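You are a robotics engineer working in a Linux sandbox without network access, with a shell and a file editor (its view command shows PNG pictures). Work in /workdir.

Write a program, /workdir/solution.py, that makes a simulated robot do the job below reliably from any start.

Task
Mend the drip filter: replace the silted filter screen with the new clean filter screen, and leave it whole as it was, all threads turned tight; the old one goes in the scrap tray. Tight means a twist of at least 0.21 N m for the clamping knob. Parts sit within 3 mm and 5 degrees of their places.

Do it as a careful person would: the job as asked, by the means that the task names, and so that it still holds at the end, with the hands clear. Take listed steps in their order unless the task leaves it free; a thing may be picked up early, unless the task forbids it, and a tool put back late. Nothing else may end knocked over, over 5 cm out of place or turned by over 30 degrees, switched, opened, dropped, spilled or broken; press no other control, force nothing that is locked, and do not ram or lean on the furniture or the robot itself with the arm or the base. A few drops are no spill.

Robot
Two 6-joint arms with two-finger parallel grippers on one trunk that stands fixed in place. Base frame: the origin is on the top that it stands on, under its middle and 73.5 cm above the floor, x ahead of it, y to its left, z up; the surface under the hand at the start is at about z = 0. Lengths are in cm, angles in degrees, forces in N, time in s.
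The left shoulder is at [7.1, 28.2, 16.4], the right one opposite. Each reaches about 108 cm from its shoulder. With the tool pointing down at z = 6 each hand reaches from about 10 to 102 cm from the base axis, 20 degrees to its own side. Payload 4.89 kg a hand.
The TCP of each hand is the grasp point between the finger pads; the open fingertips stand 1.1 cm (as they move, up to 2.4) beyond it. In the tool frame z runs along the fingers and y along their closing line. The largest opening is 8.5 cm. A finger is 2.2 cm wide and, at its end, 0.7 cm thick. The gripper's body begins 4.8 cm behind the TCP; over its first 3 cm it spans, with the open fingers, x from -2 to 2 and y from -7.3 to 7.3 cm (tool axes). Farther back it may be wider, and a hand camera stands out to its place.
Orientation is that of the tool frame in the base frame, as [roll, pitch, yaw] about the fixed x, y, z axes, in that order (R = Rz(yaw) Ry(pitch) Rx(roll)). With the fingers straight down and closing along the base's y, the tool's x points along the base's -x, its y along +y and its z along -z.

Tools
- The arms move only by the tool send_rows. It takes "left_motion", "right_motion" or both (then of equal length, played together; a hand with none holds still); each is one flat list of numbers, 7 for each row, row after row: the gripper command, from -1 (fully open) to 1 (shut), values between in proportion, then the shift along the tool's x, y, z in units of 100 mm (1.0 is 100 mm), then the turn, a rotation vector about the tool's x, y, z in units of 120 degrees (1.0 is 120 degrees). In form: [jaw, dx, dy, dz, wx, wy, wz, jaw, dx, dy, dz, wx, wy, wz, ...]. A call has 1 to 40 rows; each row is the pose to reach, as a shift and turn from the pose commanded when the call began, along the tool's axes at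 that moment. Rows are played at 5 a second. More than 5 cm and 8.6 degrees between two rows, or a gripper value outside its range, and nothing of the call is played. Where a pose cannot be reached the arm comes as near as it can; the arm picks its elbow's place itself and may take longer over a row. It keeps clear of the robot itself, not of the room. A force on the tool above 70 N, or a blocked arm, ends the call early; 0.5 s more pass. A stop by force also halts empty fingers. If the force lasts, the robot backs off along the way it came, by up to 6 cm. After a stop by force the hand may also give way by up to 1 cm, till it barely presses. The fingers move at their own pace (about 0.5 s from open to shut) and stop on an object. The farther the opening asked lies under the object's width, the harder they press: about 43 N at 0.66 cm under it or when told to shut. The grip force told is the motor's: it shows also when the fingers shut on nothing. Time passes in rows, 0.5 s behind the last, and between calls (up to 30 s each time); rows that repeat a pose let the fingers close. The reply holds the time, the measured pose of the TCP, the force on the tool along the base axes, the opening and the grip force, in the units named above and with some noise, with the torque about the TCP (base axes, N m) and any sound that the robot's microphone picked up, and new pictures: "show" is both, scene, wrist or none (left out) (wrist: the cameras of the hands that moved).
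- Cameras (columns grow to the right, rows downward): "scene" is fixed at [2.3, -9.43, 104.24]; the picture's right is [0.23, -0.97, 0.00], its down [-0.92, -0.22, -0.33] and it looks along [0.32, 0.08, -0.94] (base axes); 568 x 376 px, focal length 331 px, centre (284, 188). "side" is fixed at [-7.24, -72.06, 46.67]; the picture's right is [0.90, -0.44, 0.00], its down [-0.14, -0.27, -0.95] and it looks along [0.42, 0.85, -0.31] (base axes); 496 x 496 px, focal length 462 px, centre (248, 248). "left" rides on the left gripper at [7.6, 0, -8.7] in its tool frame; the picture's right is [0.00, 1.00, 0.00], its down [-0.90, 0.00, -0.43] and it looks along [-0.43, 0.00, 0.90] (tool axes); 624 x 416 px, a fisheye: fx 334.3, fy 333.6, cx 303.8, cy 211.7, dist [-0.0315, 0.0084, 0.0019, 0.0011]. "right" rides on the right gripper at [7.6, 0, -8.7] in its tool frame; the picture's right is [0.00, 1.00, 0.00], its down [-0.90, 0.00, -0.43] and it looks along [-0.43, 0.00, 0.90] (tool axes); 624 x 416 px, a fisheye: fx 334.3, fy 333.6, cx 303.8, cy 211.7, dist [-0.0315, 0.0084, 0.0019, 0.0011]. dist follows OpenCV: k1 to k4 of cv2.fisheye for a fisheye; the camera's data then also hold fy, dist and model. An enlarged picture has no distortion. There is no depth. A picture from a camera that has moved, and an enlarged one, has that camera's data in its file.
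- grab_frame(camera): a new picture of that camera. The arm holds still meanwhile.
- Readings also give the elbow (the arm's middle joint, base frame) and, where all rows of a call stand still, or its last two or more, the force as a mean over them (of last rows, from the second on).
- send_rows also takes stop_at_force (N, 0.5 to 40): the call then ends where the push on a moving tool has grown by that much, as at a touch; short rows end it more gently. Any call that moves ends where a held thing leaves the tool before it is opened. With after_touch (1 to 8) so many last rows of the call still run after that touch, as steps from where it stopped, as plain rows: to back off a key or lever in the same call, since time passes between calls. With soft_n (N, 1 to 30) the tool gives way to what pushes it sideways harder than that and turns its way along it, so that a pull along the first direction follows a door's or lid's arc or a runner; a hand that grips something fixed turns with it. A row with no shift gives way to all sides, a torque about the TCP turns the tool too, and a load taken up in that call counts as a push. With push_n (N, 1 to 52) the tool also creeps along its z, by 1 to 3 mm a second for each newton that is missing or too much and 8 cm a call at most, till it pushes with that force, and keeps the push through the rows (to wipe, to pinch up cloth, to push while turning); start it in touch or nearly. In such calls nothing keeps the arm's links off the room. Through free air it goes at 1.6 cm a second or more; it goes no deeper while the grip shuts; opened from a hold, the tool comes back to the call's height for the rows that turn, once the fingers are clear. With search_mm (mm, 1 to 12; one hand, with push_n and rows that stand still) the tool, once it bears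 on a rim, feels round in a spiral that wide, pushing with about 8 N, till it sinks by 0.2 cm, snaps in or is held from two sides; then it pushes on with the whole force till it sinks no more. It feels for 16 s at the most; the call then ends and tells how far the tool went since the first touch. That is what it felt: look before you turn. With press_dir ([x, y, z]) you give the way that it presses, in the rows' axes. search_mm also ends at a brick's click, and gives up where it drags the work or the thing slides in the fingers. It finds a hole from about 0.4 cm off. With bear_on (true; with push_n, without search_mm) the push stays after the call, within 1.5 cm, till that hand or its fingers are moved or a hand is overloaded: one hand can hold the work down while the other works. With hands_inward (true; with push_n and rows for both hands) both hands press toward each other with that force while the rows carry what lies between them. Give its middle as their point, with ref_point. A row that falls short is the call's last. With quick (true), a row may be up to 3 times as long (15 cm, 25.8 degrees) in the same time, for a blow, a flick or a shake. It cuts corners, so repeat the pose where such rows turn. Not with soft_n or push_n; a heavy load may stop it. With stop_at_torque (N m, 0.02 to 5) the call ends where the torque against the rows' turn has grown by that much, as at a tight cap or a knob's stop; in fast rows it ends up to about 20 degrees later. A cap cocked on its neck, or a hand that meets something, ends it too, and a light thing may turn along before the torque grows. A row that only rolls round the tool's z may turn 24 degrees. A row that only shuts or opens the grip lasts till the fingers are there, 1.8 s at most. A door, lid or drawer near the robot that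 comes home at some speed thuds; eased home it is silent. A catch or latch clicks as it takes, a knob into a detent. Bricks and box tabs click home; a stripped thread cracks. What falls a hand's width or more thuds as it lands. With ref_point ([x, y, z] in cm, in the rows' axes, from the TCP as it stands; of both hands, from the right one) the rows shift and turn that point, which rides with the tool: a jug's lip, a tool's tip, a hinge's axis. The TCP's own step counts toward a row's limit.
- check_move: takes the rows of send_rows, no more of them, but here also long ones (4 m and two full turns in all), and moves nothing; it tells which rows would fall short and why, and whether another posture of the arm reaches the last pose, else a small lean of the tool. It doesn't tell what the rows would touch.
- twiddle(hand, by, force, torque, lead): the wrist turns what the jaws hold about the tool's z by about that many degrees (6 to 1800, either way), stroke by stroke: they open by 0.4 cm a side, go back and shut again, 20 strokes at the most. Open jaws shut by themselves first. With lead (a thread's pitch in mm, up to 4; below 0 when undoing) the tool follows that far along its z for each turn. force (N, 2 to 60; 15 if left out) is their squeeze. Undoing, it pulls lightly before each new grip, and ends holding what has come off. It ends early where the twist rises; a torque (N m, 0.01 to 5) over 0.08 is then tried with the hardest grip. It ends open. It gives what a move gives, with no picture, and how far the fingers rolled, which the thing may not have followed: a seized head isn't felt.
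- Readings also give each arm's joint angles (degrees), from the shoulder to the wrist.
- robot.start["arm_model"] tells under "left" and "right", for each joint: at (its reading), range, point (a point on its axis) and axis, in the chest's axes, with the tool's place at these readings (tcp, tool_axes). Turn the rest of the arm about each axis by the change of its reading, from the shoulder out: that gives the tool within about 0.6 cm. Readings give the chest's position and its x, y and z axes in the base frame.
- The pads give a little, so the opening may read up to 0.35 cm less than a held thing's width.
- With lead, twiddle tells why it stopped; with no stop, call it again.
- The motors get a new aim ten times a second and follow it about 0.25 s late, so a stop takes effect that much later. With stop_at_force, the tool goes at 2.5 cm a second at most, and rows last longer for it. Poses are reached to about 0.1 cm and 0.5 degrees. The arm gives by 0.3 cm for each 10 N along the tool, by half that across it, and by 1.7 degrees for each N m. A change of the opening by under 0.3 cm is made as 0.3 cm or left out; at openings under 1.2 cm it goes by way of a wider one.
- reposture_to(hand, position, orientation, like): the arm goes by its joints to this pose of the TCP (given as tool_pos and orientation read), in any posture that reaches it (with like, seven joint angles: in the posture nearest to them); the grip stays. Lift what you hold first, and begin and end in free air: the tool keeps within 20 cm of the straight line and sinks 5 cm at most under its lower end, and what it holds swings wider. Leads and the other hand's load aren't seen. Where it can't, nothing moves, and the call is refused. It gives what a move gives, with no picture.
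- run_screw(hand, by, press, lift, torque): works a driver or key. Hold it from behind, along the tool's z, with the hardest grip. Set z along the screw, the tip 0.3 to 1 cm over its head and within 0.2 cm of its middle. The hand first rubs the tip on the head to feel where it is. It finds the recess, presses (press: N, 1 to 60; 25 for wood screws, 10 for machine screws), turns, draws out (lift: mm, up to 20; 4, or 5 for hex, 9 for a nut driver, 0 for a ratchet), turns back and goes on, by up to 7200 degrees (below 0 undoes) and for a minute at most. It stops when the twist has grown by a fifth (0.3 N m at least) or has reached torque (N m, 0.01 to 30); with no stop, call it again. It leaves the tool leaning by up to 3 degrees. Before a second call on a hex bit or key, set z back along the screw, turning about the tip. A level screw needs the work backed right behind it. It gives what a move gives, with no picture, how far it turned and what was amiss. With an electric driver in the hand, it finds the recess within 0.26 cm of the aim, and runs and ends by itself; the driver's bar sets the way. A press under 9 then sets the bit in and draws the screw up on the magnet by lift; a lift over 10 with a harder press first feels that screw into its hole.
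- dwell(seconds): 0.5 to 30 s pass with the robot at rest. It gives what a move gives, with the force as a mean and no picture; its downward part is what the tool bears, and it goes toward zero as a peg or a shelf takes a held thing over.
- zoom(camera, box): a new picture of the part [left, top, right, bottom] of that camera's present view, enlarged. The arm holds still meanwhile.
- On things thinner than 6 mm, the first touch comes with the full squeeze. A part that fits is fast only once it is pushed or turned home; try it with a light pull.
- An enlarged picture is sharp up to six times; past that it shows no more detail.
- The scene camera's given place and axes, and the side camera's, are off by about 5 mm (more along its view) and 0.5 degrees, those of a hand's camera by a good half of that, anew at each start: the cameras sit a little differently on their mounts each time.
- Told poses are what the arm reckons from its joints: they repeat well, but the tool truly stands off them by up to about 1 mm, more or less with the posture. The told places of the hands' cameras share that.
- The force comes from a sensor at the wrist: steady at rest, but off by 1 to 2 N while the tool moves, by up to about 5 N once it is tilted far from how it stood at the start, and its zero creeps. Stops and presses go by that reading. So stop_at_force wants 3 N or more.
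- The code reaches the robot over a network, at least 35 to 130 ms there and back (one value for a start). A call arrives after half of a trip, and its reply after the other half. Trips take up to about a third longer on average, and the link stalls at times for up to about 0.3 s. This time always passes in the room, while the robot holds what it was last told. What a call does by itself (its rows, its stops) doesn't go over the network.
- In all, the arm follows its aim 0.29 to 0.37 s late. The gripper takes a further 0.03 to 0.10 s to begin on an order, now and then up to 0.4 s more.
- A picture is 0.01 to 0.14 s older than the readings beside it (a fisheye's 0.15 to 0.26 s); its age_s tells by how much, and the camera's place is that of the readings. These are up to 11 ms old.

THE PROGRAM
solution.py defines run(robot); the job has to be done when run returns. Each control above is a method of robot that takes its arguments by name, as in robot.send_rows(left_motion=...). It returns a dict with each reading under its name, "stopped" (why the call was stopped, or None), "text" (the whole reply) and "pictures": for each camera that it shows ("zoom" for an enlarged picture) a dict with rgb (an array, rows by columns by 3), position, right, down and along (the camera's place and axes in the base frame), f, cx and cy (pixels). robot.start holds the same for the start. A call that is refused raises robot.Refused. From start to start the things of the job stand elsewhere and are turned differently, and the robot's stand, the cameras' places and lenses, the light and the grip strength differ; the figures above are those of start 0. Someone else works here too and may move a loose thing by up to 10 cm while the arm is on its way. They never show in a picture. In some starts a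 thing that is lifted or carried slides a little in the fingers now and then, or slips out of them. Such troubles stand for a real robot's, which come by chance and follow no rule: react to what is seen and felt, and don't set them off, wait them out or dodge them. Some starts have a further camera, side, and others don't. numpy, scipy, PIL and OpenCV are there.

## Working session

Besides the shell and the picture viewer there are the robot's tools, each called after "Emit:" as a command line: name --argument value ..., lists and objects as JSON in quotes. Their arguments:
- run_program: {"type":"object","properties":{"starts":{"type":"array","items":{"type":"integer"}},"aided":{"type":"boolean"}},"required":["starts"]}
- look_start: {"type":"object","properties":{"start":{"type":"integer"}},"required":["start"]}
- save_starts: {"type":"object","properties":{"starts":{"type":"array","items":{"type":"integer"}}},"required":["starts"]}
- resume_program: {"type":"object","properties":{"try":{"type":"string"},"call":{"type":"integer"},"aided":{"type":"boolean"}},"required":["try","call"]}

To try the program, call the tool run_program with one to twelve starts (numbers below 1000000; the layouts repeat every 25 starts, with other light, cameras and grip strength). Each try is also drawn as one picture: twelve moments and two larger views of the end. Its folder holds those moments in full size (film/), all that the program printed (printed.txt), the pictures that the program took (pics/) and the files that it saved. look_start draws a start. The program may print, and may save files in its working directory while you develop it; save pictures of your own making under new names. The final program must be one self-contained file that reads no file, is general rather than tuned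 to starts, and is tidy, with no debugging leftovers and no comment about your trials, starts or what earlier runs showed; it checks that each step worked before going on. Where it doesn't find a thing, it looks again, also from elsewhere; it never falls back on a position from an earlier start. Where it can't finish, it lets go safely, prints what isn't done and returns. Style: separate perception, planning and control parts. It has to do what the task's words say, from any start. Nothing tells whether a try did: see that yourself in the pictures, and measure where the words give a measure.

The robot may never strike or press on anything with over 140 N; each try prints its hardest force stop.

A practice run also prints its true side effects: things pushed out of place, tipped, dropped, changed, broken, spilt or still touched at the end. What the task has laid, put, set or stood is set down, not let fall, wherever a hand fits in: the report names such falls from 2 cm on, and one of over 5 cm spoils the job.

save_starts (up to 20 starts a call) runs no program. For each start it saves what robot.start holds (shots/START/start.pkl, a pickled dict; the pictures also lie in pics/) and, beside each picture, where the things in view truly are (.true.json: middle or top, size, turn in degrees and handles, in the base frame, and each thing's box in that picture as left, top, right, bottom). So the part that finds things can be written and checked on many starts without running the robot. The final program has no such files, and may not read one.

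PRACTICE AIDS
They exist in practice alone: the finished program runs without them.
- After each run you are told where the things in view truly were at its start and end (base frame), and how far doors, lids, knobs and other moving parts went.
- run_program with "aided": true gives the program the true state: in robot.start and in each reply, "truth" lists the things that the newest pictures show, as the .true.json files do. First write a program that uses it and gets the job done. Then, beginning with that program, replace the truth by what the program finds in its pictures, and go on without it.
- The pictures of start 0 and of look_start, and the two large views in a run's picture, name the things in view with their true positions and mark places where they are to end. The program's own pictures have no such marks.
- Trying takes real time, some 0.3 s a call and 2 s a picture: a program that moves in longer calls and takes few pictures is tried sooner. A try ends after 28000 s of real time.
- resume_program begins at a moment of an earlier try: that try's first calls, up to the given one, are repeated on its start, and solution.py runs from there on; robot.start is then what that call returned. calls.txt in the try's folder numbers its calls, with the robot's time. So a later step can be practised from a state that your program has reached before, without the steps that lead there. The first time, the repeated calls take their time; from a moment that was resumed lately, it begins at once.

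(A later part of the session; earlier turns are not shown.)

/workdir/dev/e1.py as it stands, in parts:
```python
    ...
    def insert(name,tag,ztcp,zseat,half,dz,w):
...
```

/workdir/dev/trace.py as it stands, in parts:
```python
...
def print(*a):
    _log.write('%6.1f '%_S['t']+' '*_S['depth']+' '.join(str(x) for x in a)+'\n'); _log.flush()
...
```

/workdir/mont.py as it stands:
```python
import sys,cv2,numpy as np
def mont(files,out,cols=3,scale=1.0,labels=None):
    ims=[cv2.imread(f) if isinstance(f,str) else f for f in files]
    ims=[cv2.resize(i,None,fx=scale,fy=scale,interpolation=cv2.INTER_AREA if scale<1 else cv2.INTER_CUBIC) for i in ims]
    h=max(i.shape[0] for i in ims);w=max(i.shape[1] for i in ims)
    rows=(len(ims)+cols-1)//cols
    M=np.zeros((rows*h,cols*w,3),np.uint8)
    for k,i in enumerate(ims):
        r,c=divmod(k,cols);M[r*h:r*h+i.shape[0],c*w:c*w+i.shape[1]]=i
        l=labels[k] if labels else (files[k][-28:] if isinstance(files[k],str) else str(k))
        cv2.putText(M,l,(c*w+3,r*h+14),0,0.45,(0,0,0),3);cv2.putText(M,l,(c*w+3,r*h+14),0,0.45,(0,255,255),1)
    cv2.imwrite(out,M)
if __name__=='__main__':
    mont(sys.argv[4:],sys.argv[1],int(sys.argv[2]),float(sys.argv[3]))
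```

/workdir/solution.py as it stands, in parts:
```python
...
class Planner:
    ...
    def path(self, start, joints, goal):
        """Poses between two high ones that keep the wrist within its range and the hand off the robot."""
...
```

```bash
cd /workdir && cmp solution.py dev/solution_043.py && echo same; ls runs/044_start831/film; sed -n 325,440p runs/044_start831/calls.txt | tr '\n' ';'; echo; ls runs/044_start831/pics | grep png | tr '\n' ' '
```

```text
same
00_0s.png
01_36s.png
02_72s.png
03_114s.png
04_164s.png
05_228s.png
06_363s.png
07_506s.png
08_711s.png
09_834s.png
10_981s.png
11_1132s.png
325 486.5 s send_rows;326 490.2 s send_rows;327 491.5 s send_rows;328 495.2 s send_rows;329 496.4 s send_rows;330 500.1 s send_rows;331 502.1 s send_rows;332 505.8 s send_rows;333 506.9 s send_rows;334 510.7 s send_rows;335 512.0 s send_rows;336 515.9 s send_rows;337 517.0 s send_rows;338 520.7 s send_rows;339 522.6 s send_rows;340 531.2 s send_rows;341 532.3 s send_rows;342 536.0 s send_rows;343 537.3 s send_rows;344 545.8 s send_rows;345 546.9 s send_rows;346 550.6 s send_rows;347 552.2 s send_rows;348 553.5 s send_rows;349 554.6 s send_rows;350 556.1 s send_rows;351 569.3 s twiddle;352 581.8 s twiddle;353 583.1 s send_rows;354 584.1 s send_rows;355 585.0 s send_rows;356 585.9 s send_rows;357 586.8 s send_rows;358 587.7 s send_rows;359 588.6 s send_rows;360 589.6 s send_rows;361 590.5 s send_rows;362 591.4 s send_rows;363 592.3 s send_rows;364 593.2 s send_rows;365 594.3 s send_rows;366 638.9 s twiddle;367 640.0 s send_rows;368 641.1 s send_rows;369 642.2 s send_rows;370 644.7 s send_rows;371 646.1 s send_rows;372 646.1 s zoom;373 647.7 s send_rows;374 649.2 s send_rows;375 650.5 s send_rows;376 650.6 s grab_frame;377 655.8 s send_rows;378 657.1 s send_rows;379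 657.2 s zoom;380 658.5 s send_rows;381 659.9 s send_rows;382 659.9 s zoom;383 661.6 s send_rows;384 663.0 s send_rows;385 663.0 s zoom;386 675.1 s send_rows;387 676.5 s send_rows;388 676.5 s zoom;389 678.5 s send_rows;390 679.8 s send_rows;391 679.8 s zoom;392 681.8 s send_rows;393 683.1 s send_rows;394 683.1 s zoom;395 696.4 s send_rows;396 697.7 s send_rows;397 697.7 s grab_frame;398 704.4 s send_rows;399 705.7 s send_rows;400 705.7 s zoom;401 707.1 s send_rows;402 708.4 s send_rows;403 708.4 s zoom;404 710.2 s send_rows;405 711.5 s send_rows;406 711.5 s zoom;407 723.2 s send_rows;408 724.5 s send_rows;409 724.6 s zoom;410 726.2 s send_rows;411 727.3 s send_rows;412 728.6 s send_rows;413 728.7 s zoom;414 730.3 s send_rows;415 732.6 s send_rows;416 732.7 s zoom;417 734.9 s send_rows;418 736.3 s send_rows;419 738.6 s send_rows;420 739.7 s send_rows;421 741.0 s send_rows;422 742.5 s send_rows;423 743.8 s send_rows;424 743.9 s grab_frame;425 749.9 s send_rows;426 751.2 s send_rows;427 751.2 s zoom;428 752.6 s send_rows;429 753.9 s send_rows;430 753.9 s zoom;431 755.7 s send_rows;432 757.0 s send_rows;433 757.0 s zoom;434 769.4 s send_rows;435 770.7 s send_rows;436 770.8 s zoom;437 772.3 s send_rows;438 773.6 s send_rows;439 773.7 s zoom;440 775.4 s send_rows;
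000_left.png 000_right.png 000_scene.png 000_side.png 010_left.png 014_zoom.png 017_zoom.png 021_zoom.png 025_zoom.png 029_zoom.png 034_zoom.png 040_zoom.png 045_zoom.png 047_zoom.png 052_zoom.png 056_zoom.png 102_zoom.png 107_left.png 108_zoom.png 115_zoom.png 125_zoom.png 129_zoom.png 132_zoom.png 137_zoom.png 141_left.png 142_zoom.png 146_zoom.png 154_zoom.png 158_zoom.png 162_zoom.png 167_zoom.png 171_left.png 172_zoom.png 176_zoom.png 186_zoom.png 189_zoom.png 193_zoom.png 197_zoom.png 200_left.png 201_zoom.png 208_zoom.png 215_zoom.png 220_left.png 223_zoom.png 228_zoom.png 232_zoom.png 235_zoom.png 239_zoom.png 240_zoom.png 243_zoom.png 252_zoom.png 255_zoom.png 259_zoom.png 263_zoom.png 266_zoom.png 269_zoom.png 270_zoom.png 274_zoom.png 281_zoom.png 284_zoom.png 289_zoom.png 292_zoom.png 296_zoom.png 299_zoom.png 300_zoom.png 303_zoom.png 310_zoom.png 313_zoom.png 315_zoom.png 321_zoom.png 324_zoom.png 330_zoom.png 335_zoom.png 336_zoom.png 340_zoom.png 352_zoom.png 355_zoom.png 360_zoom.png 419_zoom.png 423_left.png 426_zoom.png 429_zoom.png 432_zoom.png 436_zoom.png 439_zoom.png 442_zoom.png 445_left.png 448_zoom.png 451_zoom.png 455_zoom.png 458_zoom.png 462_zoom.png 465_zoom.png 473_left.png 477_zoom.png 480_zoom.png 483_zoom.png 486_zoom.png 489_zoom.png 494_zoom.png 500_left.png 503_zoom.png 506_zoom.png 509_zoom.png 512_zoom.png 518_zoom.png 521_zoom.png 525_zoom.png 528_zoom.png 533_left.png 536_left.png 541_left.png 544_left.png 545_zoom.png 549_left.png 550_zoom.png 555_zoom.png 560_zoom.png 563_left.png 568_left.png 571_left.png 574_left.png 575_zoom.png 580_zoom.png 583_left.png 588_left.png 594_left.png 599_left.png 600_zoom.png 605_left.png 606_zoom.png 611_zoom.png 614_zoom.png 618_left.png 621_left.png 624_left.png 627_left.png 628_zoom.png 632_left.png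 636_left.png 641_left.png 644_left.png 647_left.png 651_left.png 654_left.png 657_left.png 664_left.png 668_zoom.png 674_zoom.png 677_zoom.png 680_zoom.png 683_zoom.png 686_zoom.png 689_left.png 693_zoom.png 696_zoom.png 701_zoom.png 707_zoom.png 714_zoom.png 
```

View /workdir/runs/044_start831/film.png

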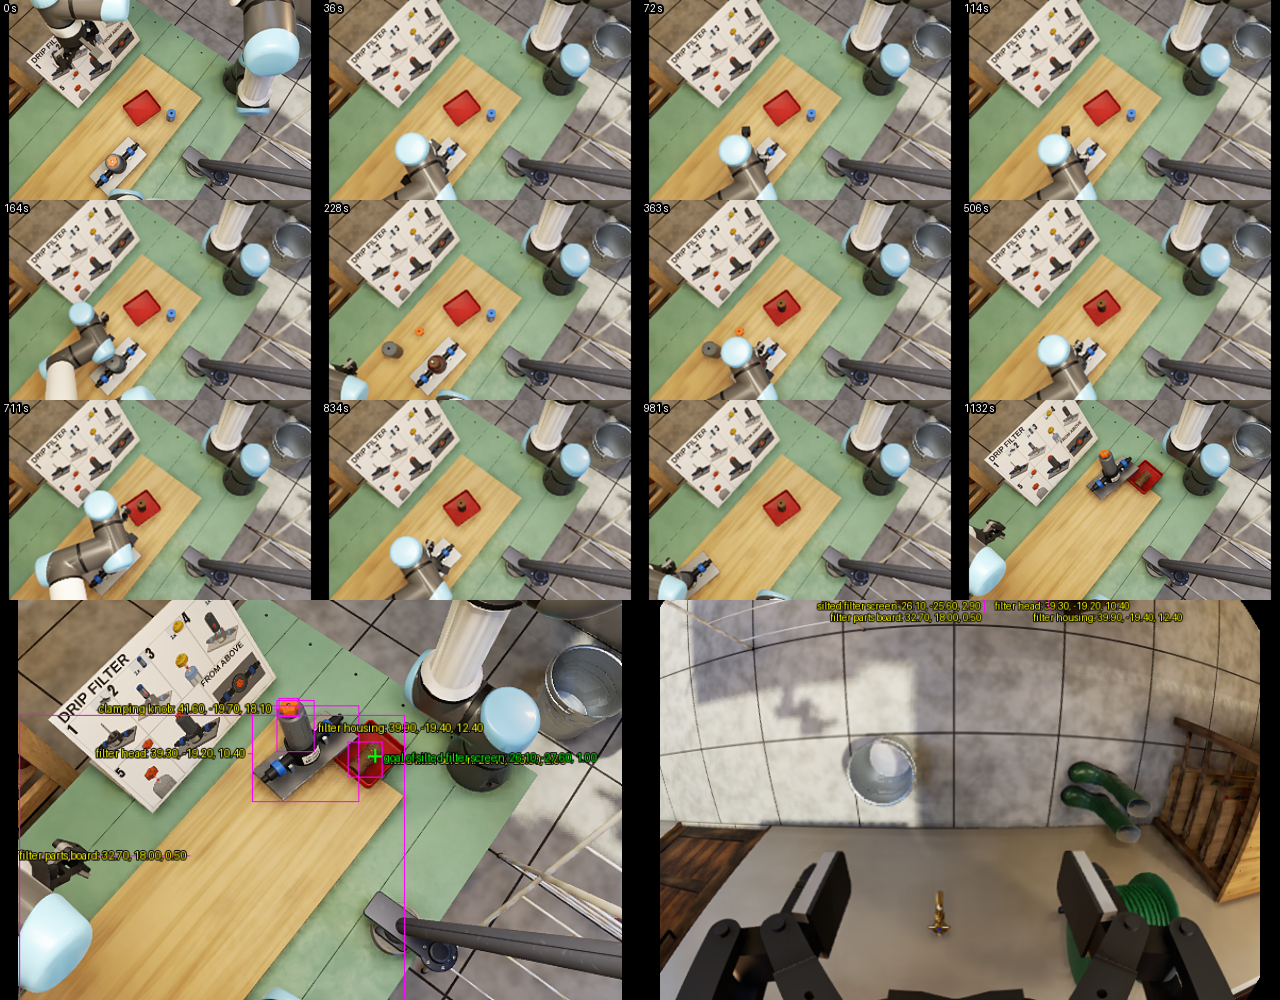

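```bash
cd /workdir && cat src/60_scout.py
```

```text
# ======================================================================================
# Control: going to look
# ======================================================================================

OVERVIEWS = ((40, 6, 52), (28, -10, 50), (30, 28, 50), (46, 34, 50))
CALIBRATION_POSES = (((0, 0, 30), 0), ((7.6, 0, 28), 0), ((7.6, 0, 22.5), 0), ((0, 6, 24), 0), ((0, -6, 24), 0),
                     ((0, 0, 22.5), -90), ((0, 0, 22.5), 90), ((0, 0, 22.5), 0))
SIDE_LOOKS = ((-2, 0), (5, 9), (5, -9), (6, 0))
STRAIGHT_DOWN = CAMERA_PLACE[:2]  # the offset that puts the camera right over what it looks at


def is_convincing(fit, in_full_view=True):
    """A part that is seen from the side, or past the fingers, shows its edges less well."""
    return fit.score > (0.55 if in_full_view else 0.4)


class Scout:
    """Takes the hand's camera where it can see, and keeps the bench's record up to date."""

    def __init__(self, eye, pilot, bench):
        self.eye, self.pilot, self.arm, self.bench = eye, pilot, pilot.arm, bench

    # ---- the things that stay

    def overviews(self, places=OVERVIEWS):
        """Wide pictures straight down on the bench, from one place after another."""
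        R = pointing_down(lean=25.5)
        for place in places:
            tool = Pose(np.array(place, float) - R @ CAMERA_PLACE, R)
            if self.pilot.planner.joints_at(tool) is not None:
                self.pilot.travel(tool)
                yield self.eye.wide()

    def ground_in_sight(self):
        return past_fingers(self.arm.pose, self.arm.width, self.bench.open_ground())

    def note_board(self, view):
        """Sets the camera's colours by the board, and notes it and what stands round it; returns whether it showed."""
        bench = self.bench
        view.gain = self.eye.gain = white_balance(view)
        bench.board = find_plan(view, BOARD_PLAN, 0.3)
        if bench.board:
            far_end, left_end = bench.board.p[:2] + np.abs(bench.board.R[:2, :2]) @ BOARD_HALF
            bench.add_wall(find_wall(view, left_end))
            if (leaflet := find_leaflet(view, far_end - 1)) is not None:
                bench.add_leaflet(leaflet)
        return bool(bench.board)

    def survey(self):
        bench = self.bench
        for view in self.overviews():
            if not (bench.board or self.note_board(view)):
                continue
            bench.head = bench.head or find_plan(view, HEAD_PLAN, 0.6)
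            bench.tray = bench.tray or find_plan(view, TRAY_PLAN, 0.8)
            if bench.head and bench.tray:
                for pose in sightings(view, CLEAN, self.ground_in_sight())[:1]:
                    bench.loose[CLEAN] = pose
                return
        raise Trouble("the board, the filter or the scrap tray was not found")

    def find_head(self):
        for view in self.overviews():
            if head := find_plan(view, HEAD_PLAN, 0.6):
                self.bench.head = head
                return
        raise Trouble("the filter was not found")

    def find_tray(self):
        self.pilot.look_at(self.bench.tray.p, (5, 0), z=30.0)
        for view in itertools.chain([self.eye.wide()], self.overviews()):
            if tray := find_plan(view, TRAY_PLAN, 0.8):
                self.bench.tray = tray
                return
        raise Trouble("the scrap tray was not found")

    def note_rod(self, point):
        self.bench.head = Pose(at_height(point, 0), self.bench.head.R)

    def find_rod(self):
        """Measures the rod's place from straight above it."""
        for attempt in range(3):
            if attempt:
                self.find_head()
            seat = self.bench.seat(ROD)
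            self.pilot.look_at(ROD.top(seat), STRAIGHT_DOWN)
            fit = fit_near(self.eye.close_up(ROD.top(seat)[None], 1.9), ROD, seat, 1.3)
            if fit.score > 0.65:
                return self.note_rod(fit.pose.p)
        raise Trouble("the rod was not found")

    def calibrate(self):
        """Learns how the camera sits on the hand by looking at the clamping knob from all round."""
        knob, seen = self.bench.seat(KNOB), []
        for offset, yaw in CALIBRATION_POSES:
            self.pilot.travel(Pose(at_height(knob.p, 0) + offset, pointing_down(yaw)))
            view = self.eye.close_up(knob.apply(KNOB.outline()), 1.2)
            fit = fit_near(view, KNOB, knob, 1.6)
            if fit.score < 0.3:
                break
            bore = refine([view], KNOB_BORE, fit.pose, (0.2, 0.2, 0, 0, 0, 0), reaches=(6, 4, 3))
            seen.append((view, view.project(KNOB.top(bore.pose))))
            self.eye.mount, top, error = solve_mount(seen, knob.p)
            knob = Pose(at_height(top, KNOB.seat))
            if len(seen) == len(CALIBRATION_POSES) and error < 0.03:
                return self.note_rod(top)
        self.eye.mount = None
        self.find_head()
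        raise Trouble("the views of the clamping knob do not agree")

    def is_bare_board(self, place, radius):
        self.pilot.look_at(place, STRAIGHT_DOWN)
        view, points = self.eye.wide(), place + shift_grid([1, 0, 0], [0, 1, 0], radius, 0.5)
        load = cv2.convexHull(view.project(self.pilot.load_pose.apply(self.pilot.load.outline())).astype(np.float32))
        pixels = view.project(points)
        hidden = np.array([cv2.pointPolygonTest(load, tuple(pixel), True) > -4 for pixel in pixels])
        return np.maximum(sample(view.colour("wood"), pixels), hidden).mean() > 0.9

    # ---- the parts

    def confirm(self, part, pose, reach, between_fingers=False):
        """The part's pose, if a close-up from here shows it near the given one; else None."""
        view = self.eye.close_up(pose.apply(part.outline()), reach)
        fit = fit_near(view, part, pose, reach, 0.3, 2.0, self.bench.surroundings(part))
        return fit.pose if is_convincing(fit, pose.tilt < UPRIGHT and not between_fingers) else None

    def look_for(self, part, pose):
        self.pilot.look_at(part.middle(pose), part=part)
        return self.confirm(part, pose, 1.8)

    def examine(self, part, middle):
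        """The part's pose, in whatever posture, if views from three sides show it near a point; else None."""
        views = []
        for offset in SIDE_LOOKS:
            if len(views) < 3:
                with contextlib.suppress(Trouble):
                    self.pilot.look_at(middle, offset, part=part)
                    views.append(self.eye.close_up(middle[None], part.height / 2 + 3.5))
        if len(views) < 2:
            return None
        fit = fit_anyhow(views, part, middle, 1.8, self.bench.surroundings(part))
        if fit.score < 0.5 or max(colour_share(view, part, fit.pose)[0] for view in views) < 0.35:
            return None
        return part.flipped(fit.pose) if part is SILTED and fit.pose.tilt > 90 else fit.pose

    def search(self, part):
        """Looks for a part on the bench and on the rod: first under the hand, then all over."""
        bench, tried = self.bench, []
        here = np.clip(self.arm.pose.p + [4, 0, 0], [28, -14, 42], [44, 40, 42])
        self.arm.open(WIDEST)
        for view in self.overviews((here, *OVERVIEWS)):
            poses = sightings(view, part, self.ground_in_sight(), lying=True)
            if colour_share(view, part, bench.seat(part))[0] > 0.25:
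                poses.insert(0, bench.seat(part))
            for middle in map(part.middle, poses):
                if sum(np.linalg.norm(middle - other) < 1.5 for other in tried) < 2:
                    tried.append(middle)
                    if pose := self.examine(part, middle):
                        return pose
        raise Trouble(f"the {part.name} was not found")

    def find_part(self, part):
        """The part's pose; the hand is left at a safe height over it."""
        bench = self.bench
        known = bench.pose_of(part)
        bench.loose.pop(part, None)
        pose = known and self.look_for(part, known)
        if not pose and part in bench.stack:
            self.find_head()
            pose = self.look_for(part, bench.seat(part))
        if not pose:
            bench.forget(part)
            pose = self.search(part)
        if part in bench.stack:
            self.note_rod(pose.p)
        else:
            bench.loose[part] = pose
        return pose

    def check_hold(self):
        """Measures how the held part sits in the fingers; returns whether the picture showed that."""
        part, tool, expected = self.pilot.load, self.arm.pose, self.pilot.load_pose
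        if self.arm.width < part.radius:
            raise Slipped(f"the {part.name} is no longer in the fingers")
        fit = fit_held(self.eye.close_up(expected.apply(part.outline()), 0.9), part, tool, expected)
        if seen := is_convincing(fit, self.pilot.holds_from_above):
            self.pilot.hold = tool.inverse() @ fit.pose
        return seen
```

```bash
cd /workdir && python3 - <<'E'
import sys,glob; sys.path.insert(0,'/workdir')
from mont import mont
import cv2
fs=[f for f in sorted(glob.glob('runs/044_start831/pics/*.png')) if 350<=int(f.split('/')[-1][:3])<=550]
fs=fs[:36]
out=[cv2.resize(cv2.imread(f),(200,200)) for f in fs]
mont(out,'v/f831.png',9,1.0,[f.split('/')[-1][:8] for f in fs])
E
sed -n 441,540p runs/044_start831/calls.txt | awk '{printf "%s:%s %s; ",$1,$2,substr($4,1,4)}'
cat > dev/p831.py <<'E'
import numpy as np
def run(robot):
    def ramp(jaw,deg,n=1,**k):
        return robot.send_rows(left_motion=[x for i in range(1,n+1) for x in (jaw,0,0,0,0,0,deg/120*i/n)],**k)
    def tr(r): return [(t['name'][-4:],t['centre'],t['yaw']) for t in r.get('truth',[]) if t['name'] in('clamping knob','filter head')]
    def st(r): return '%s %s F %s M %s w %.2f g %.0f j %.0f'%(r['left_tool_pos'],r['left_orientation'],r['left_contact_force'],r['left_moment'],r['left_gripper_width'],r['left_finger_force'],r['left_joint angles'][-1])
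    print('start',st(robot.start))
    for k in range(2):
        r=robot.twiddle(hand='left',by=180,force=30,torque=0.37,lead=1.25); print('twiddle',r['stopped'],r.get('fingers rolled'),st(r),tr(robot.grab_frame(camera='left')))
    r=ramp(1,0,2); print('shut',st(r))
    for k in range(12):
        r=ramp(1,1.25); print(k,r['left_moment'][2],r['left_gripper_width'],end=' | ')
    print(tr(robot.grab_frame(camera='left')))
    r=robot.twiddle(hand='left',by=180,force=30,torque=0.37,lead=1.25); print('twiddle',r['stopped'],r.get('fingers rolled'),st(r),tr(robot.grab_frame(camera='left')))
    r=ramp(1,0,2); print('shut',st(r))
E
cp dev/p831.py solution.py
```

```text
441:776.7 send; 442:778.0 send; 443:779.4 send; 444:779.4 zoom; 445:792.0 send; 446:793.4 send; 447:794.7 send; 448:796.0 send; 449:796.0 grab; 450:802.6 send; 451:803.9 send; 452:804.0 zoom; 453:805.3 send; 454:806.6 send; 455:806.7 zoom; 456:808.6 send; 457:809.9 send; 458:810.0 zoom; 459:820.9 send; 460:822.2 send; 461:822.3 zoom; 462:823.7 send; 463:824.8 send; 464:826.1 send; 465:827.5 send; 466:828.8 send; 467:828.8 zoom; 468:830.4 send; 469:832.7 send; 470:832.8 zoom; 471:834.3 send; 472:835.6 send; 473:835.6 zoom; 474:838.3 send; 475:839.6 send; 476:839.7 zoom; 477:842.0 send; 478:843.4 send; 479:844.7 send; 480:846.0 send; 481:846.0 grab; 482:849.5 send; 483:851.8 send; 484:851.8 grab; 485:855.3 send; 486:856.6 send; 487:858.0 send; 488:859.3 send; 489:859.3 grab; 490:861.7 send; 491:863.0 send; 492:863.1 grab; 493:863.9 zoom; 494:867.8 send; 495:869.1 send; 496:870.4 send; 497:870.4 grab; 498:870.5 zoom; 499:873.1 send; 500:873.1 chec; 501:874.5 send; 502:876.0 send; 503:876.0 zoom; 504:879.9 send; 505:881.2 send; 506:882.5 send; 507:882.5 zoom; 508:885.6 send; 509:887.9 send; 510:887.9 grab; 511:890.4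 send; 512:891.7 send; 513:893.0 send; 514:894.4 send; 515:894.4 grab; 516:898.7 send; 517:900.0 send; 518:900.0 grab; 519:903.3 send; 520:904.6 send; 521:904.6 grab; 522:905.3 zoom; 523:908.9 send; 524:911.1 send; 525:912.5 send; 526:913.8 send; 527:913.8 zoom; 528:917.0 send; 529:918.3 send; 530:918.3 grab; 531:920.8 send; 532:922.1 send; 533:923.5 send; 534:924.8 send; 535:924.8 grab; 536:929.0 send; 537:930.4 send; 538:931.7 send; 539:933.0 send; 540:933.0 grab; 
```

View /workdir/v/f831.png

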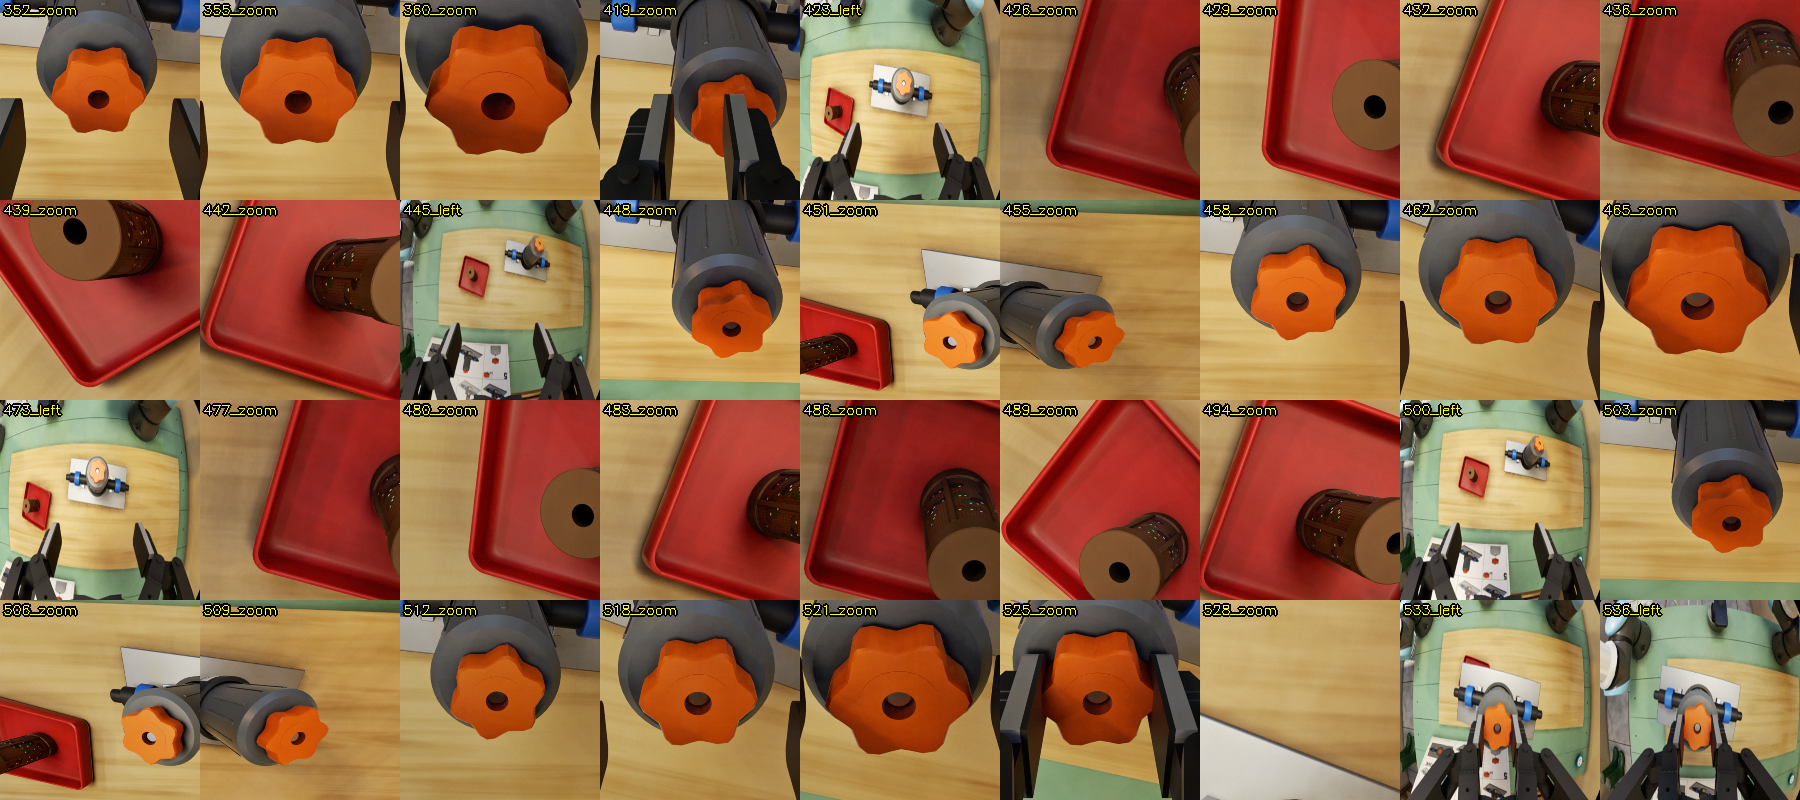

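Emit:
resume_program --try "044_start831" --call 350 --aided true

```text
start 831: the program ran to its end; ended at 606 s after 21 calls; force stops 0; side effects: filter knob is still touched; picture: runs/045_start831/film.png
truly, at the start (base frame, cm): filter head middle [25.3, 19.3, 9.4], turned -96.0 degrees; clean filter screen middle [20.2, -9.0, 4.9], turned -140.0 degrees; filter housing middle [25.3, 19.3, 11.6], turned -96.0 degrees; clamping knob middle [25.3, 19.3, 17.5], turned -96.0 degrees; filter scrap top [32.3, -5.1, 1.3], turned 74.0 degrees; drip filter leaflet middle [63.7, -10.0, 13.3], turned -91.0 degrees; basil seed tin lid middle [66.0, 59.2, 1.8], turned 95.0 degrees; basil seed tin middle [66.0, 59.2, 1.0], turned 95.0 degrees; scrap tray middle [32.3, -5.1, 2.2], turned 74.0 degrees
truly, at the end (base frame, cm): filter head middle [25.9, 19.2, 9.4], turned -108.0 degrees; clean filter screen middle [26.0, 19.2, 10.4], turned -147.0 degrees; filter housing middle [25.9, 19.1, 11.5], turned -108.0 degrees; clamping knob middle [25.9, 19.2, 17.5], turned -146.0 degrees; silted filter screen middle [32.4, -5.1, 5.3], turned -95.0 degrees; filter scrap top [32.4, -5.1, 1.3], turned 74.0 degrees; filter parts board middle [32.7, 17.9, 0.5], turned -92.0 degrees; scrap tray middle [32.4, -5.1, 2.2], turned 74.0 degrees
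start [25.23, 19.35, 19.21] [-179.6, -0.4, -142.6] F [-0.1, -0.8, -0.4] M [0.1, 0.01, -0.03] w 5.20 g 0 j 60
twiddle the twist at the wrist rose to the torque asked for 8.0 [25.23, 19.32, 19.25] [-180.0, -0.2, -154.8] F [-0.1, -0.4, -0.4] M [0.05, -0.02, -0.04] w 4.95 g 0 j 48 [('head', [25.2, 19.3, 9.4], -96.0), ('knob', [25.2, 19.3, 17.5], -111.0)]
twiddle the twist at the wrist rose to the torque asked for 0.0 [25.22, 19.33, 19.24] [179.9, 0.0, -160.2] F [-0.5, -1.0, 0.0] M [0.13, -0.07, -0.02] w 4.75 g 0 j 43 [('head', [25.2, 19.3, 9.4], -96.0), ('knob', [25.2, 19.3, 17.5], -116.0)]
shut [25.21, 19.33, 19.25] [179.8, 0.0, -160.3] F [-0.9, -1.1, 1.3] M [0.52, 0.06, -0.39] w 3.15 g 39 j 43
0 0.54 3.15 | 1 0.41 3.15 | 2 0.42 3.15 | 3 -0.05 3.15 | 4 0.14 3.15 | 5 -0.09 3.15 | 6 0.02 3.2 | 7 0.82 3.2 | 8 -0.06 3.2 | 9 0.08 3.2 | 10 0.04 3.2 | 11 0.93 3.2 | [('head', [25.2, 19.3, 9.4], -96.0), ('knob', [25.2, 19.3, 17.5], -127.0)]
twiddle None 180.0 [24.86, 18.99, 19.36] [178.8, 0.3, 2.8] F [0.3, -0.9, -0.8] M [0.09, 0.06, -0.04] w 4.80 g 0 j -154 [('head', [26.0, 19.3, 9.4], -109.0), ('knob', [26.0, 19.3, 17.5], -146.0)]
shut [24.85, 19.21, 19.38] [179.4, 0.3, 2.8] F [-2.7, 8.2, 2.4] M [0.4, -0.09, 0.0] w 3.33 g 39 j -154
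```

```bash
cd /workdir && cp dev/solution_029.py solution.py
```

```text
(no output)
```

```bash
cd /workdir && grep -n "class Bench" -A95 src/40_plan.py; grep -n "def opening_for" -A6 src/*.py; grep -n "def viewpoint" -A32 src/40_plan.py; grep -n "^ROD\b\|^SILTED\|^CLEAN\|^CONE\|^UPRIGHT\|^SAFE_HEIGHT" -A2 src/*.py
```

```text
129:class Bench:
130-    """What is known of where things are."""
131-
132-    def __init__(self):
133-        self.board = self.wall = self.head = self.tray = None
134-        self.fixtures = list(ROBOT_SOLIDS)
135-        self.stack = [SILTED, CONE, HOUSING, KNOB]  # the parts in their places on the rod
136-        self.loose = {}                             # the poses of other parts, as last seen
137-
138-    def seat(self, part):
139-        return Pose(at_height(self.head.p, part.seat))
140-
141-    def pose_of(self, part):
142-        return self.seat(part) if part in self.stack else self.loose.get(part)
143-
144-    def forget(self, part):
145-        self.loose.pop(part, None)
146-        if part in self.stack:
147-            self.stack.remove(part)
148-
149-    def add_leaflet(self, foot):
150-        lean, half_width = rotation([0, 28, 0]), LEAFLET_WIDTH / 2 + 2
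151-        self.fixtures += [Solid(Pose(foot + lean @ [8, 0, 15], lean), (8, half_width, 16)),
152-                          Solid.standing(Pose(foot + [17, 0, 0]), (15, half_width), 3)]
153-
154-    def add_wall(self, y):
155-        self.wall = Solid(Pose(np.array([0, y + 20, 0])), (200, 20, 200))
156-        self.fixtures.append(self.wall)
157-
158-    def surroundings(self, part):
159-        """The round things that may hide some of a part."""
160-        return [(other, self.seat(other)) for other in (CUP, ROD, *self.stack) if other is not part]
161-
162-    def is_round_rod(self, part, pose):
163-        inside = pose.inverse().apply(at_height(self.head.p, min(ROD_TIP, pose.p[2] + 1.0)))
164-        return np.hypot(*inside[:2]) < part.radius and pose.tilt < UPRIGHT and ROD.seat - 1 < pose.p[2] < ROD_TIP + 0.3
165-
166-    def floors(self):
167-        return [Solid.standing(Pose(np.zeros(3)), (200, 200), 0),
168-                Solid.standing(self.board, BOARD_HALF, BOARD_TOP),
169-                Solid.standing(self.head, PLATE_HALF, PLATE_TOP),
170-                Solid.standing(self.tray, TRAY_HALF, TRAY_FLOOR)]
171-
172-    def on_ground(self, places):
173-        """The places, set on whatever is under them."""
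174-        places = np.array(places, float)
175-        places[..., 2] = 0
176-        tops = [(floor.pose.p[2] + floor.half[2]) * (floor.distance(places - UP) < 0) for floor in self.floors()]
177-        places[..., 2] = np.max(tops, axis=0)
178-        return places
179-
180-    def furniture(self):
181-        """The solids that are no parts."""
182-        pipes = self.head @ Pose(PIPE_HEIGHT * UP, rotation([0, 90, 0]))
183-        solids = [*self.fixtures, Solid(pipes, (COLLAR_RADIUS, COLLAR_RADIUS, PIPE_REACH), True),
184-                  Solid.standing(self.head, (5.5, 2.4), PIPE_HEIGHT),
185-                  Solid.standing(self.head, (CUP.radius, CUP.radius), CUP.seat + CUP.height, True)]
186-        for side in (*np.diag(TRAY_HALF - 0.2), *-np.diag(TRAY_HALF - 0.2)):
187-            solids.append(Solid.standing(self.tray @ Pose(at_height(side, 0)), TRAY_HALF - np.abs(side), TRAY_RIM))
188-        return solids
189-
190-    def obstacles(self, without=None):
191-        solids, pose = self.furniture(), self.pose_of(without)
192-        if pose is None or not self.is_round_rod(without, pose):
193-            solids += [Solid.of(part, self.seat(part)) for part in (ROD, *self.stack)]
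194-        return solids + [Solid.of(part, pose) for part, pose in self.loose.items() if part is not without]
195-
196-    def open_ground(self):
197-        """Places where a part may have come to rest."""
198-        places = self.on_ground(bench_grid(0.8))
199-        return places[(gap(self.furniture(), places + 2.8 * UP) > 0) & (gap(self.floors()[1:], places) < 11)]
200-
201-
202-def gap(solids, middles, radii=0.0):
203-    """For each of the spheres, the free room round it."""
204-    return np.min([solid.distance(middles) for solid in solids], axis=0) - radii
205-
206-
207-def opening_for(part):
208-    return 2 * part.radius * (1 + part.lobes) + 1.4
209-
210-
211-def lean_for(hold):
212-    """The hand's lean that stands a held part upright, or else, if that is too much, lays it level."""
213-    lean = float(np.degrees(np.arctan2(hold.axis[0], -hold.axis[2])))
214-    return lean - 90 * np.sign(lean) if abs(lean) > 78 else lean
215-
216-
217-def resting_on(point, part, hold, R):
218-    """The tool pose, of about the orientation R, at which the held part rests on a point."""
219-    if angle_between(R @ hold.axis, UP) < 45:
220-        R = rotation_onto(R @ hold.axis, UP) @ R
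221-    lowest = (hold.apply(part.outline()) @ R.T)[:, 2].min()
222-    return Pose(point - at_height(R @ part.middle(hold), lowest), R)
223-
224-
src/40_plan.py:207:def opening_for(part):
src/40_plan.py-208-    return 2 * part.radius * (1 + part.lobes) + 1.4
src/40_plan.py-209-
src/40_plan.py-210-
src/40_plan.py-211-def lean_for(hold):
src/40_plan.py-212-    """The hand's lean that stands a held part upright, or else, if that is too much, lays it level."""
src/40_plan.py-213-    lean = float(np.degrees(np.arctan2(hold.axis[0], -hold.axis[2])))
325:    def viewpoint(self, target, z, offset, opening, part=None):
326-        """A plumb hand at a height, its TCP ahead of and beside the target by `offset`, seen from its camera."""
327-        tools = [Pose(at_height(target, z) + rotation(yaw * UP) @ at_height(offset, 0), pointing_down(yaw)) for yaw in YAWS]
328-        clear = (tool for tool in tools if self.sees(tool, target, part))
329-        return self.roomiest(itertools.chain(clear, tools), opening, part)
330-
331-    def free_places(self, part, hold):
332-        """Places on the board to set the held part down and take it again; the roomy and near ones first."""
333-        bench = self.bench
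334-        places = bench.board.apply(grid(*(np.arange(5 - half, half - 5, 2.0) for half in BOARD_HALF), BOARD_TOP))
335-        obstacles = bench.obstacles(part) + bench.floors()[2:] + [Solid.ball(place, 2.0) for place in self.shunned]
336-        room = np.min([gap(obstacles, places), gap(obstacles, places + 9 * UP) - 2,
337-                       gap(ROBOT_SOLIDS, places) - 6, bench.wall.distance(places) - 16], axis=0)
338-        merit = np.minimum(room, 10) - 0.1 * np.linalg.norm(places - bench.head.p, axis=1)
339-        for cramped, place in itertools.product((False, True), places[peaks(places, merit + 100 * (room > 3), 12, 5.0, 50)]):
340-            try:
341-                self.grasp(part, self.set_down(part, hold, place) @ hold, cramped)
342-            except Trouble:
343-                continue
344-            yield place
345-
346-    def place_in_tray(self):
347-        """The tray's middle, or a place on its near side where the middle is a long stretch for the arm."""
348-        way = at_height(self.linkage.points[1] - self.bench.tray.p, 0)
349-        return at_height(self.bench.tray.p + unit(way) * np.clip(np.linalg.norm(way) - EASY_REACH, 0, 2.5), TRAY_FLOOR)
350-
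351-    def path(self, start, joints, goal):
352-        """Poses between two high ones that keep the wrist within its range and the hand off the robot."""
353-        end = self.joints_at(goal)
354-        if end is None:
355-            raise OutOfReach(goal)
356-        (yaw, swing), (last_yaw, last_swing) = yaw_and_swing(start.R), yaw_and_swing(goal.R)
357-        wrist_turn = (end[6] - end[0]) - (joints[6] - joints[0])
src/10_geometry.py:21:UPRIGHT = 30.0  # a part that tilts less than this counts as standing
src/10_geometry.py-22-
src/10_geometry.py-23-
--
src/10_geometry.py:194:CONE = Shape("pressure cone", "yellow", ((1.703, 0), (1.703, 0.896), (1.102, 1.6)),
src/10_geometry.py-195-             ((0.463, 1.6), (1.102, 1.6), (1.703, 0.896), (1.703, 0), (0.62, 0)),
src/10_geometry.py-196-             bore=0.463, seat=14.4, grip=2.5, pinch=0.5)
src/10_geometry.py:197:CLEAN, SILTED = (Shape(name, colour,
src/10_geometry.py-198-                       ((1.79, 0), (1.79, 1.165), (1.70, 1.17), (1.70, 6.83), (1.794, 6.835), (1.80, 7.94), (1.76, 8)),
src/10_geometry.py-199-                       ((0.459, 8), (1.80, 7.94), (1.794, 6.835), (1.79, 1.165), (1.79, 0), (0.615, 0), (0.459, 0)),
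--
src/10_geometry.py:202:ROD = Shape("rod", "pale", ((0.39, 0), (0.39, 11.41), (0.30, 11.5)), ((0.30, 11.5), (0.39, 11.41)), seat=6.4)
src/10_geometry.py-203-CUP = Shape("cup of the filter head", "grey", ((3.4, 0), (3.4, 1.5)), ((3.4, 1.5), (2.95, 1.5)), bore=2.95, seat=6.4)
src/10_geometry.py-204-KNOB_BORE = replace(KNOB, rims=KNOB.rims[:1])
--
src/40_plan.py:7:SAFE_HEIGHT = 20.0  # what is above this passes over everything on the board
src/40_plan.py-8-EASY_REACH = 66.0   # how far from the shoulder the plumb hand works at ease
src/40_plan.py-9-CAMERA_PLACE = np.array([7.6, 0.0, -8.7])
```

```bash
cd /workdir && for d in runs/0{19,25,28,35,36,37,41,43,44}_start*; do awk -v d=${d#runs/} '{ if($4=="twiddle") s=s sprintf(" %.0f",$2-p); p=$2 } END{print d ":" s}' $d/calls.txt; done | awk '{k=NF-1; bad=(k!=2); for(i=2;i<=NF;i++) if($i>18) bad=1; n++; if(bad) print} END{print n " tries"}'; cat dev/x6.py | head -40
```

```text
028_start330:
044_start831: 13 12 45
104 tries
def DEV(j):
    a,P=j.arm,j.pilot
    rng=np.random.default_rng(int(a.pose.p[0]*100+j.spare_arm.pose.p[1]*1000)%100000+SEED)
    lifts=dict(n=0); chosen={int(rng.choice([1,6])),int(rng.choice([3,4])),int(rng.choice([0,2,5,7]))}; print('DROPS at',chosen)
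    seen=set(); lift=Fitter.lift
    def mylift(s):
        lift(s); part=P.load
        key=(part.name,SILTED not in j.bench.stack and part is not SILTED)
        if key in seen: return
        seen.add(key); lifts['n']+=1
        if lifts['n']-1 not in chosen: return
        goal=None
        for _ in range(200):
            place=np.array([rng.uniform(24,44),rng.uniform(-12,32),24 if part.is_long else 22.0])
            if gap(j.bench.obstacles(),at_height(place,4))<7: continue
            try: goal=P.planner.roomiest((Pose(place,pointing_down(y,rng.uniform(55,85) if part.is_long else 85)) for y in rng.permutation([0,30,-30,60,-60,90,-90])),6.0); break
            except Trouble: pass
        if goal is None: return
        P.travel(goal); a.open(8); j.robot.dwell(seconds=2); a.shut()
        print('FORCED DROP',part.name,a.pose.p)
        raise Slipped('forced')
    Fitter.lift=mylift
    j.do()
SEED=0
```

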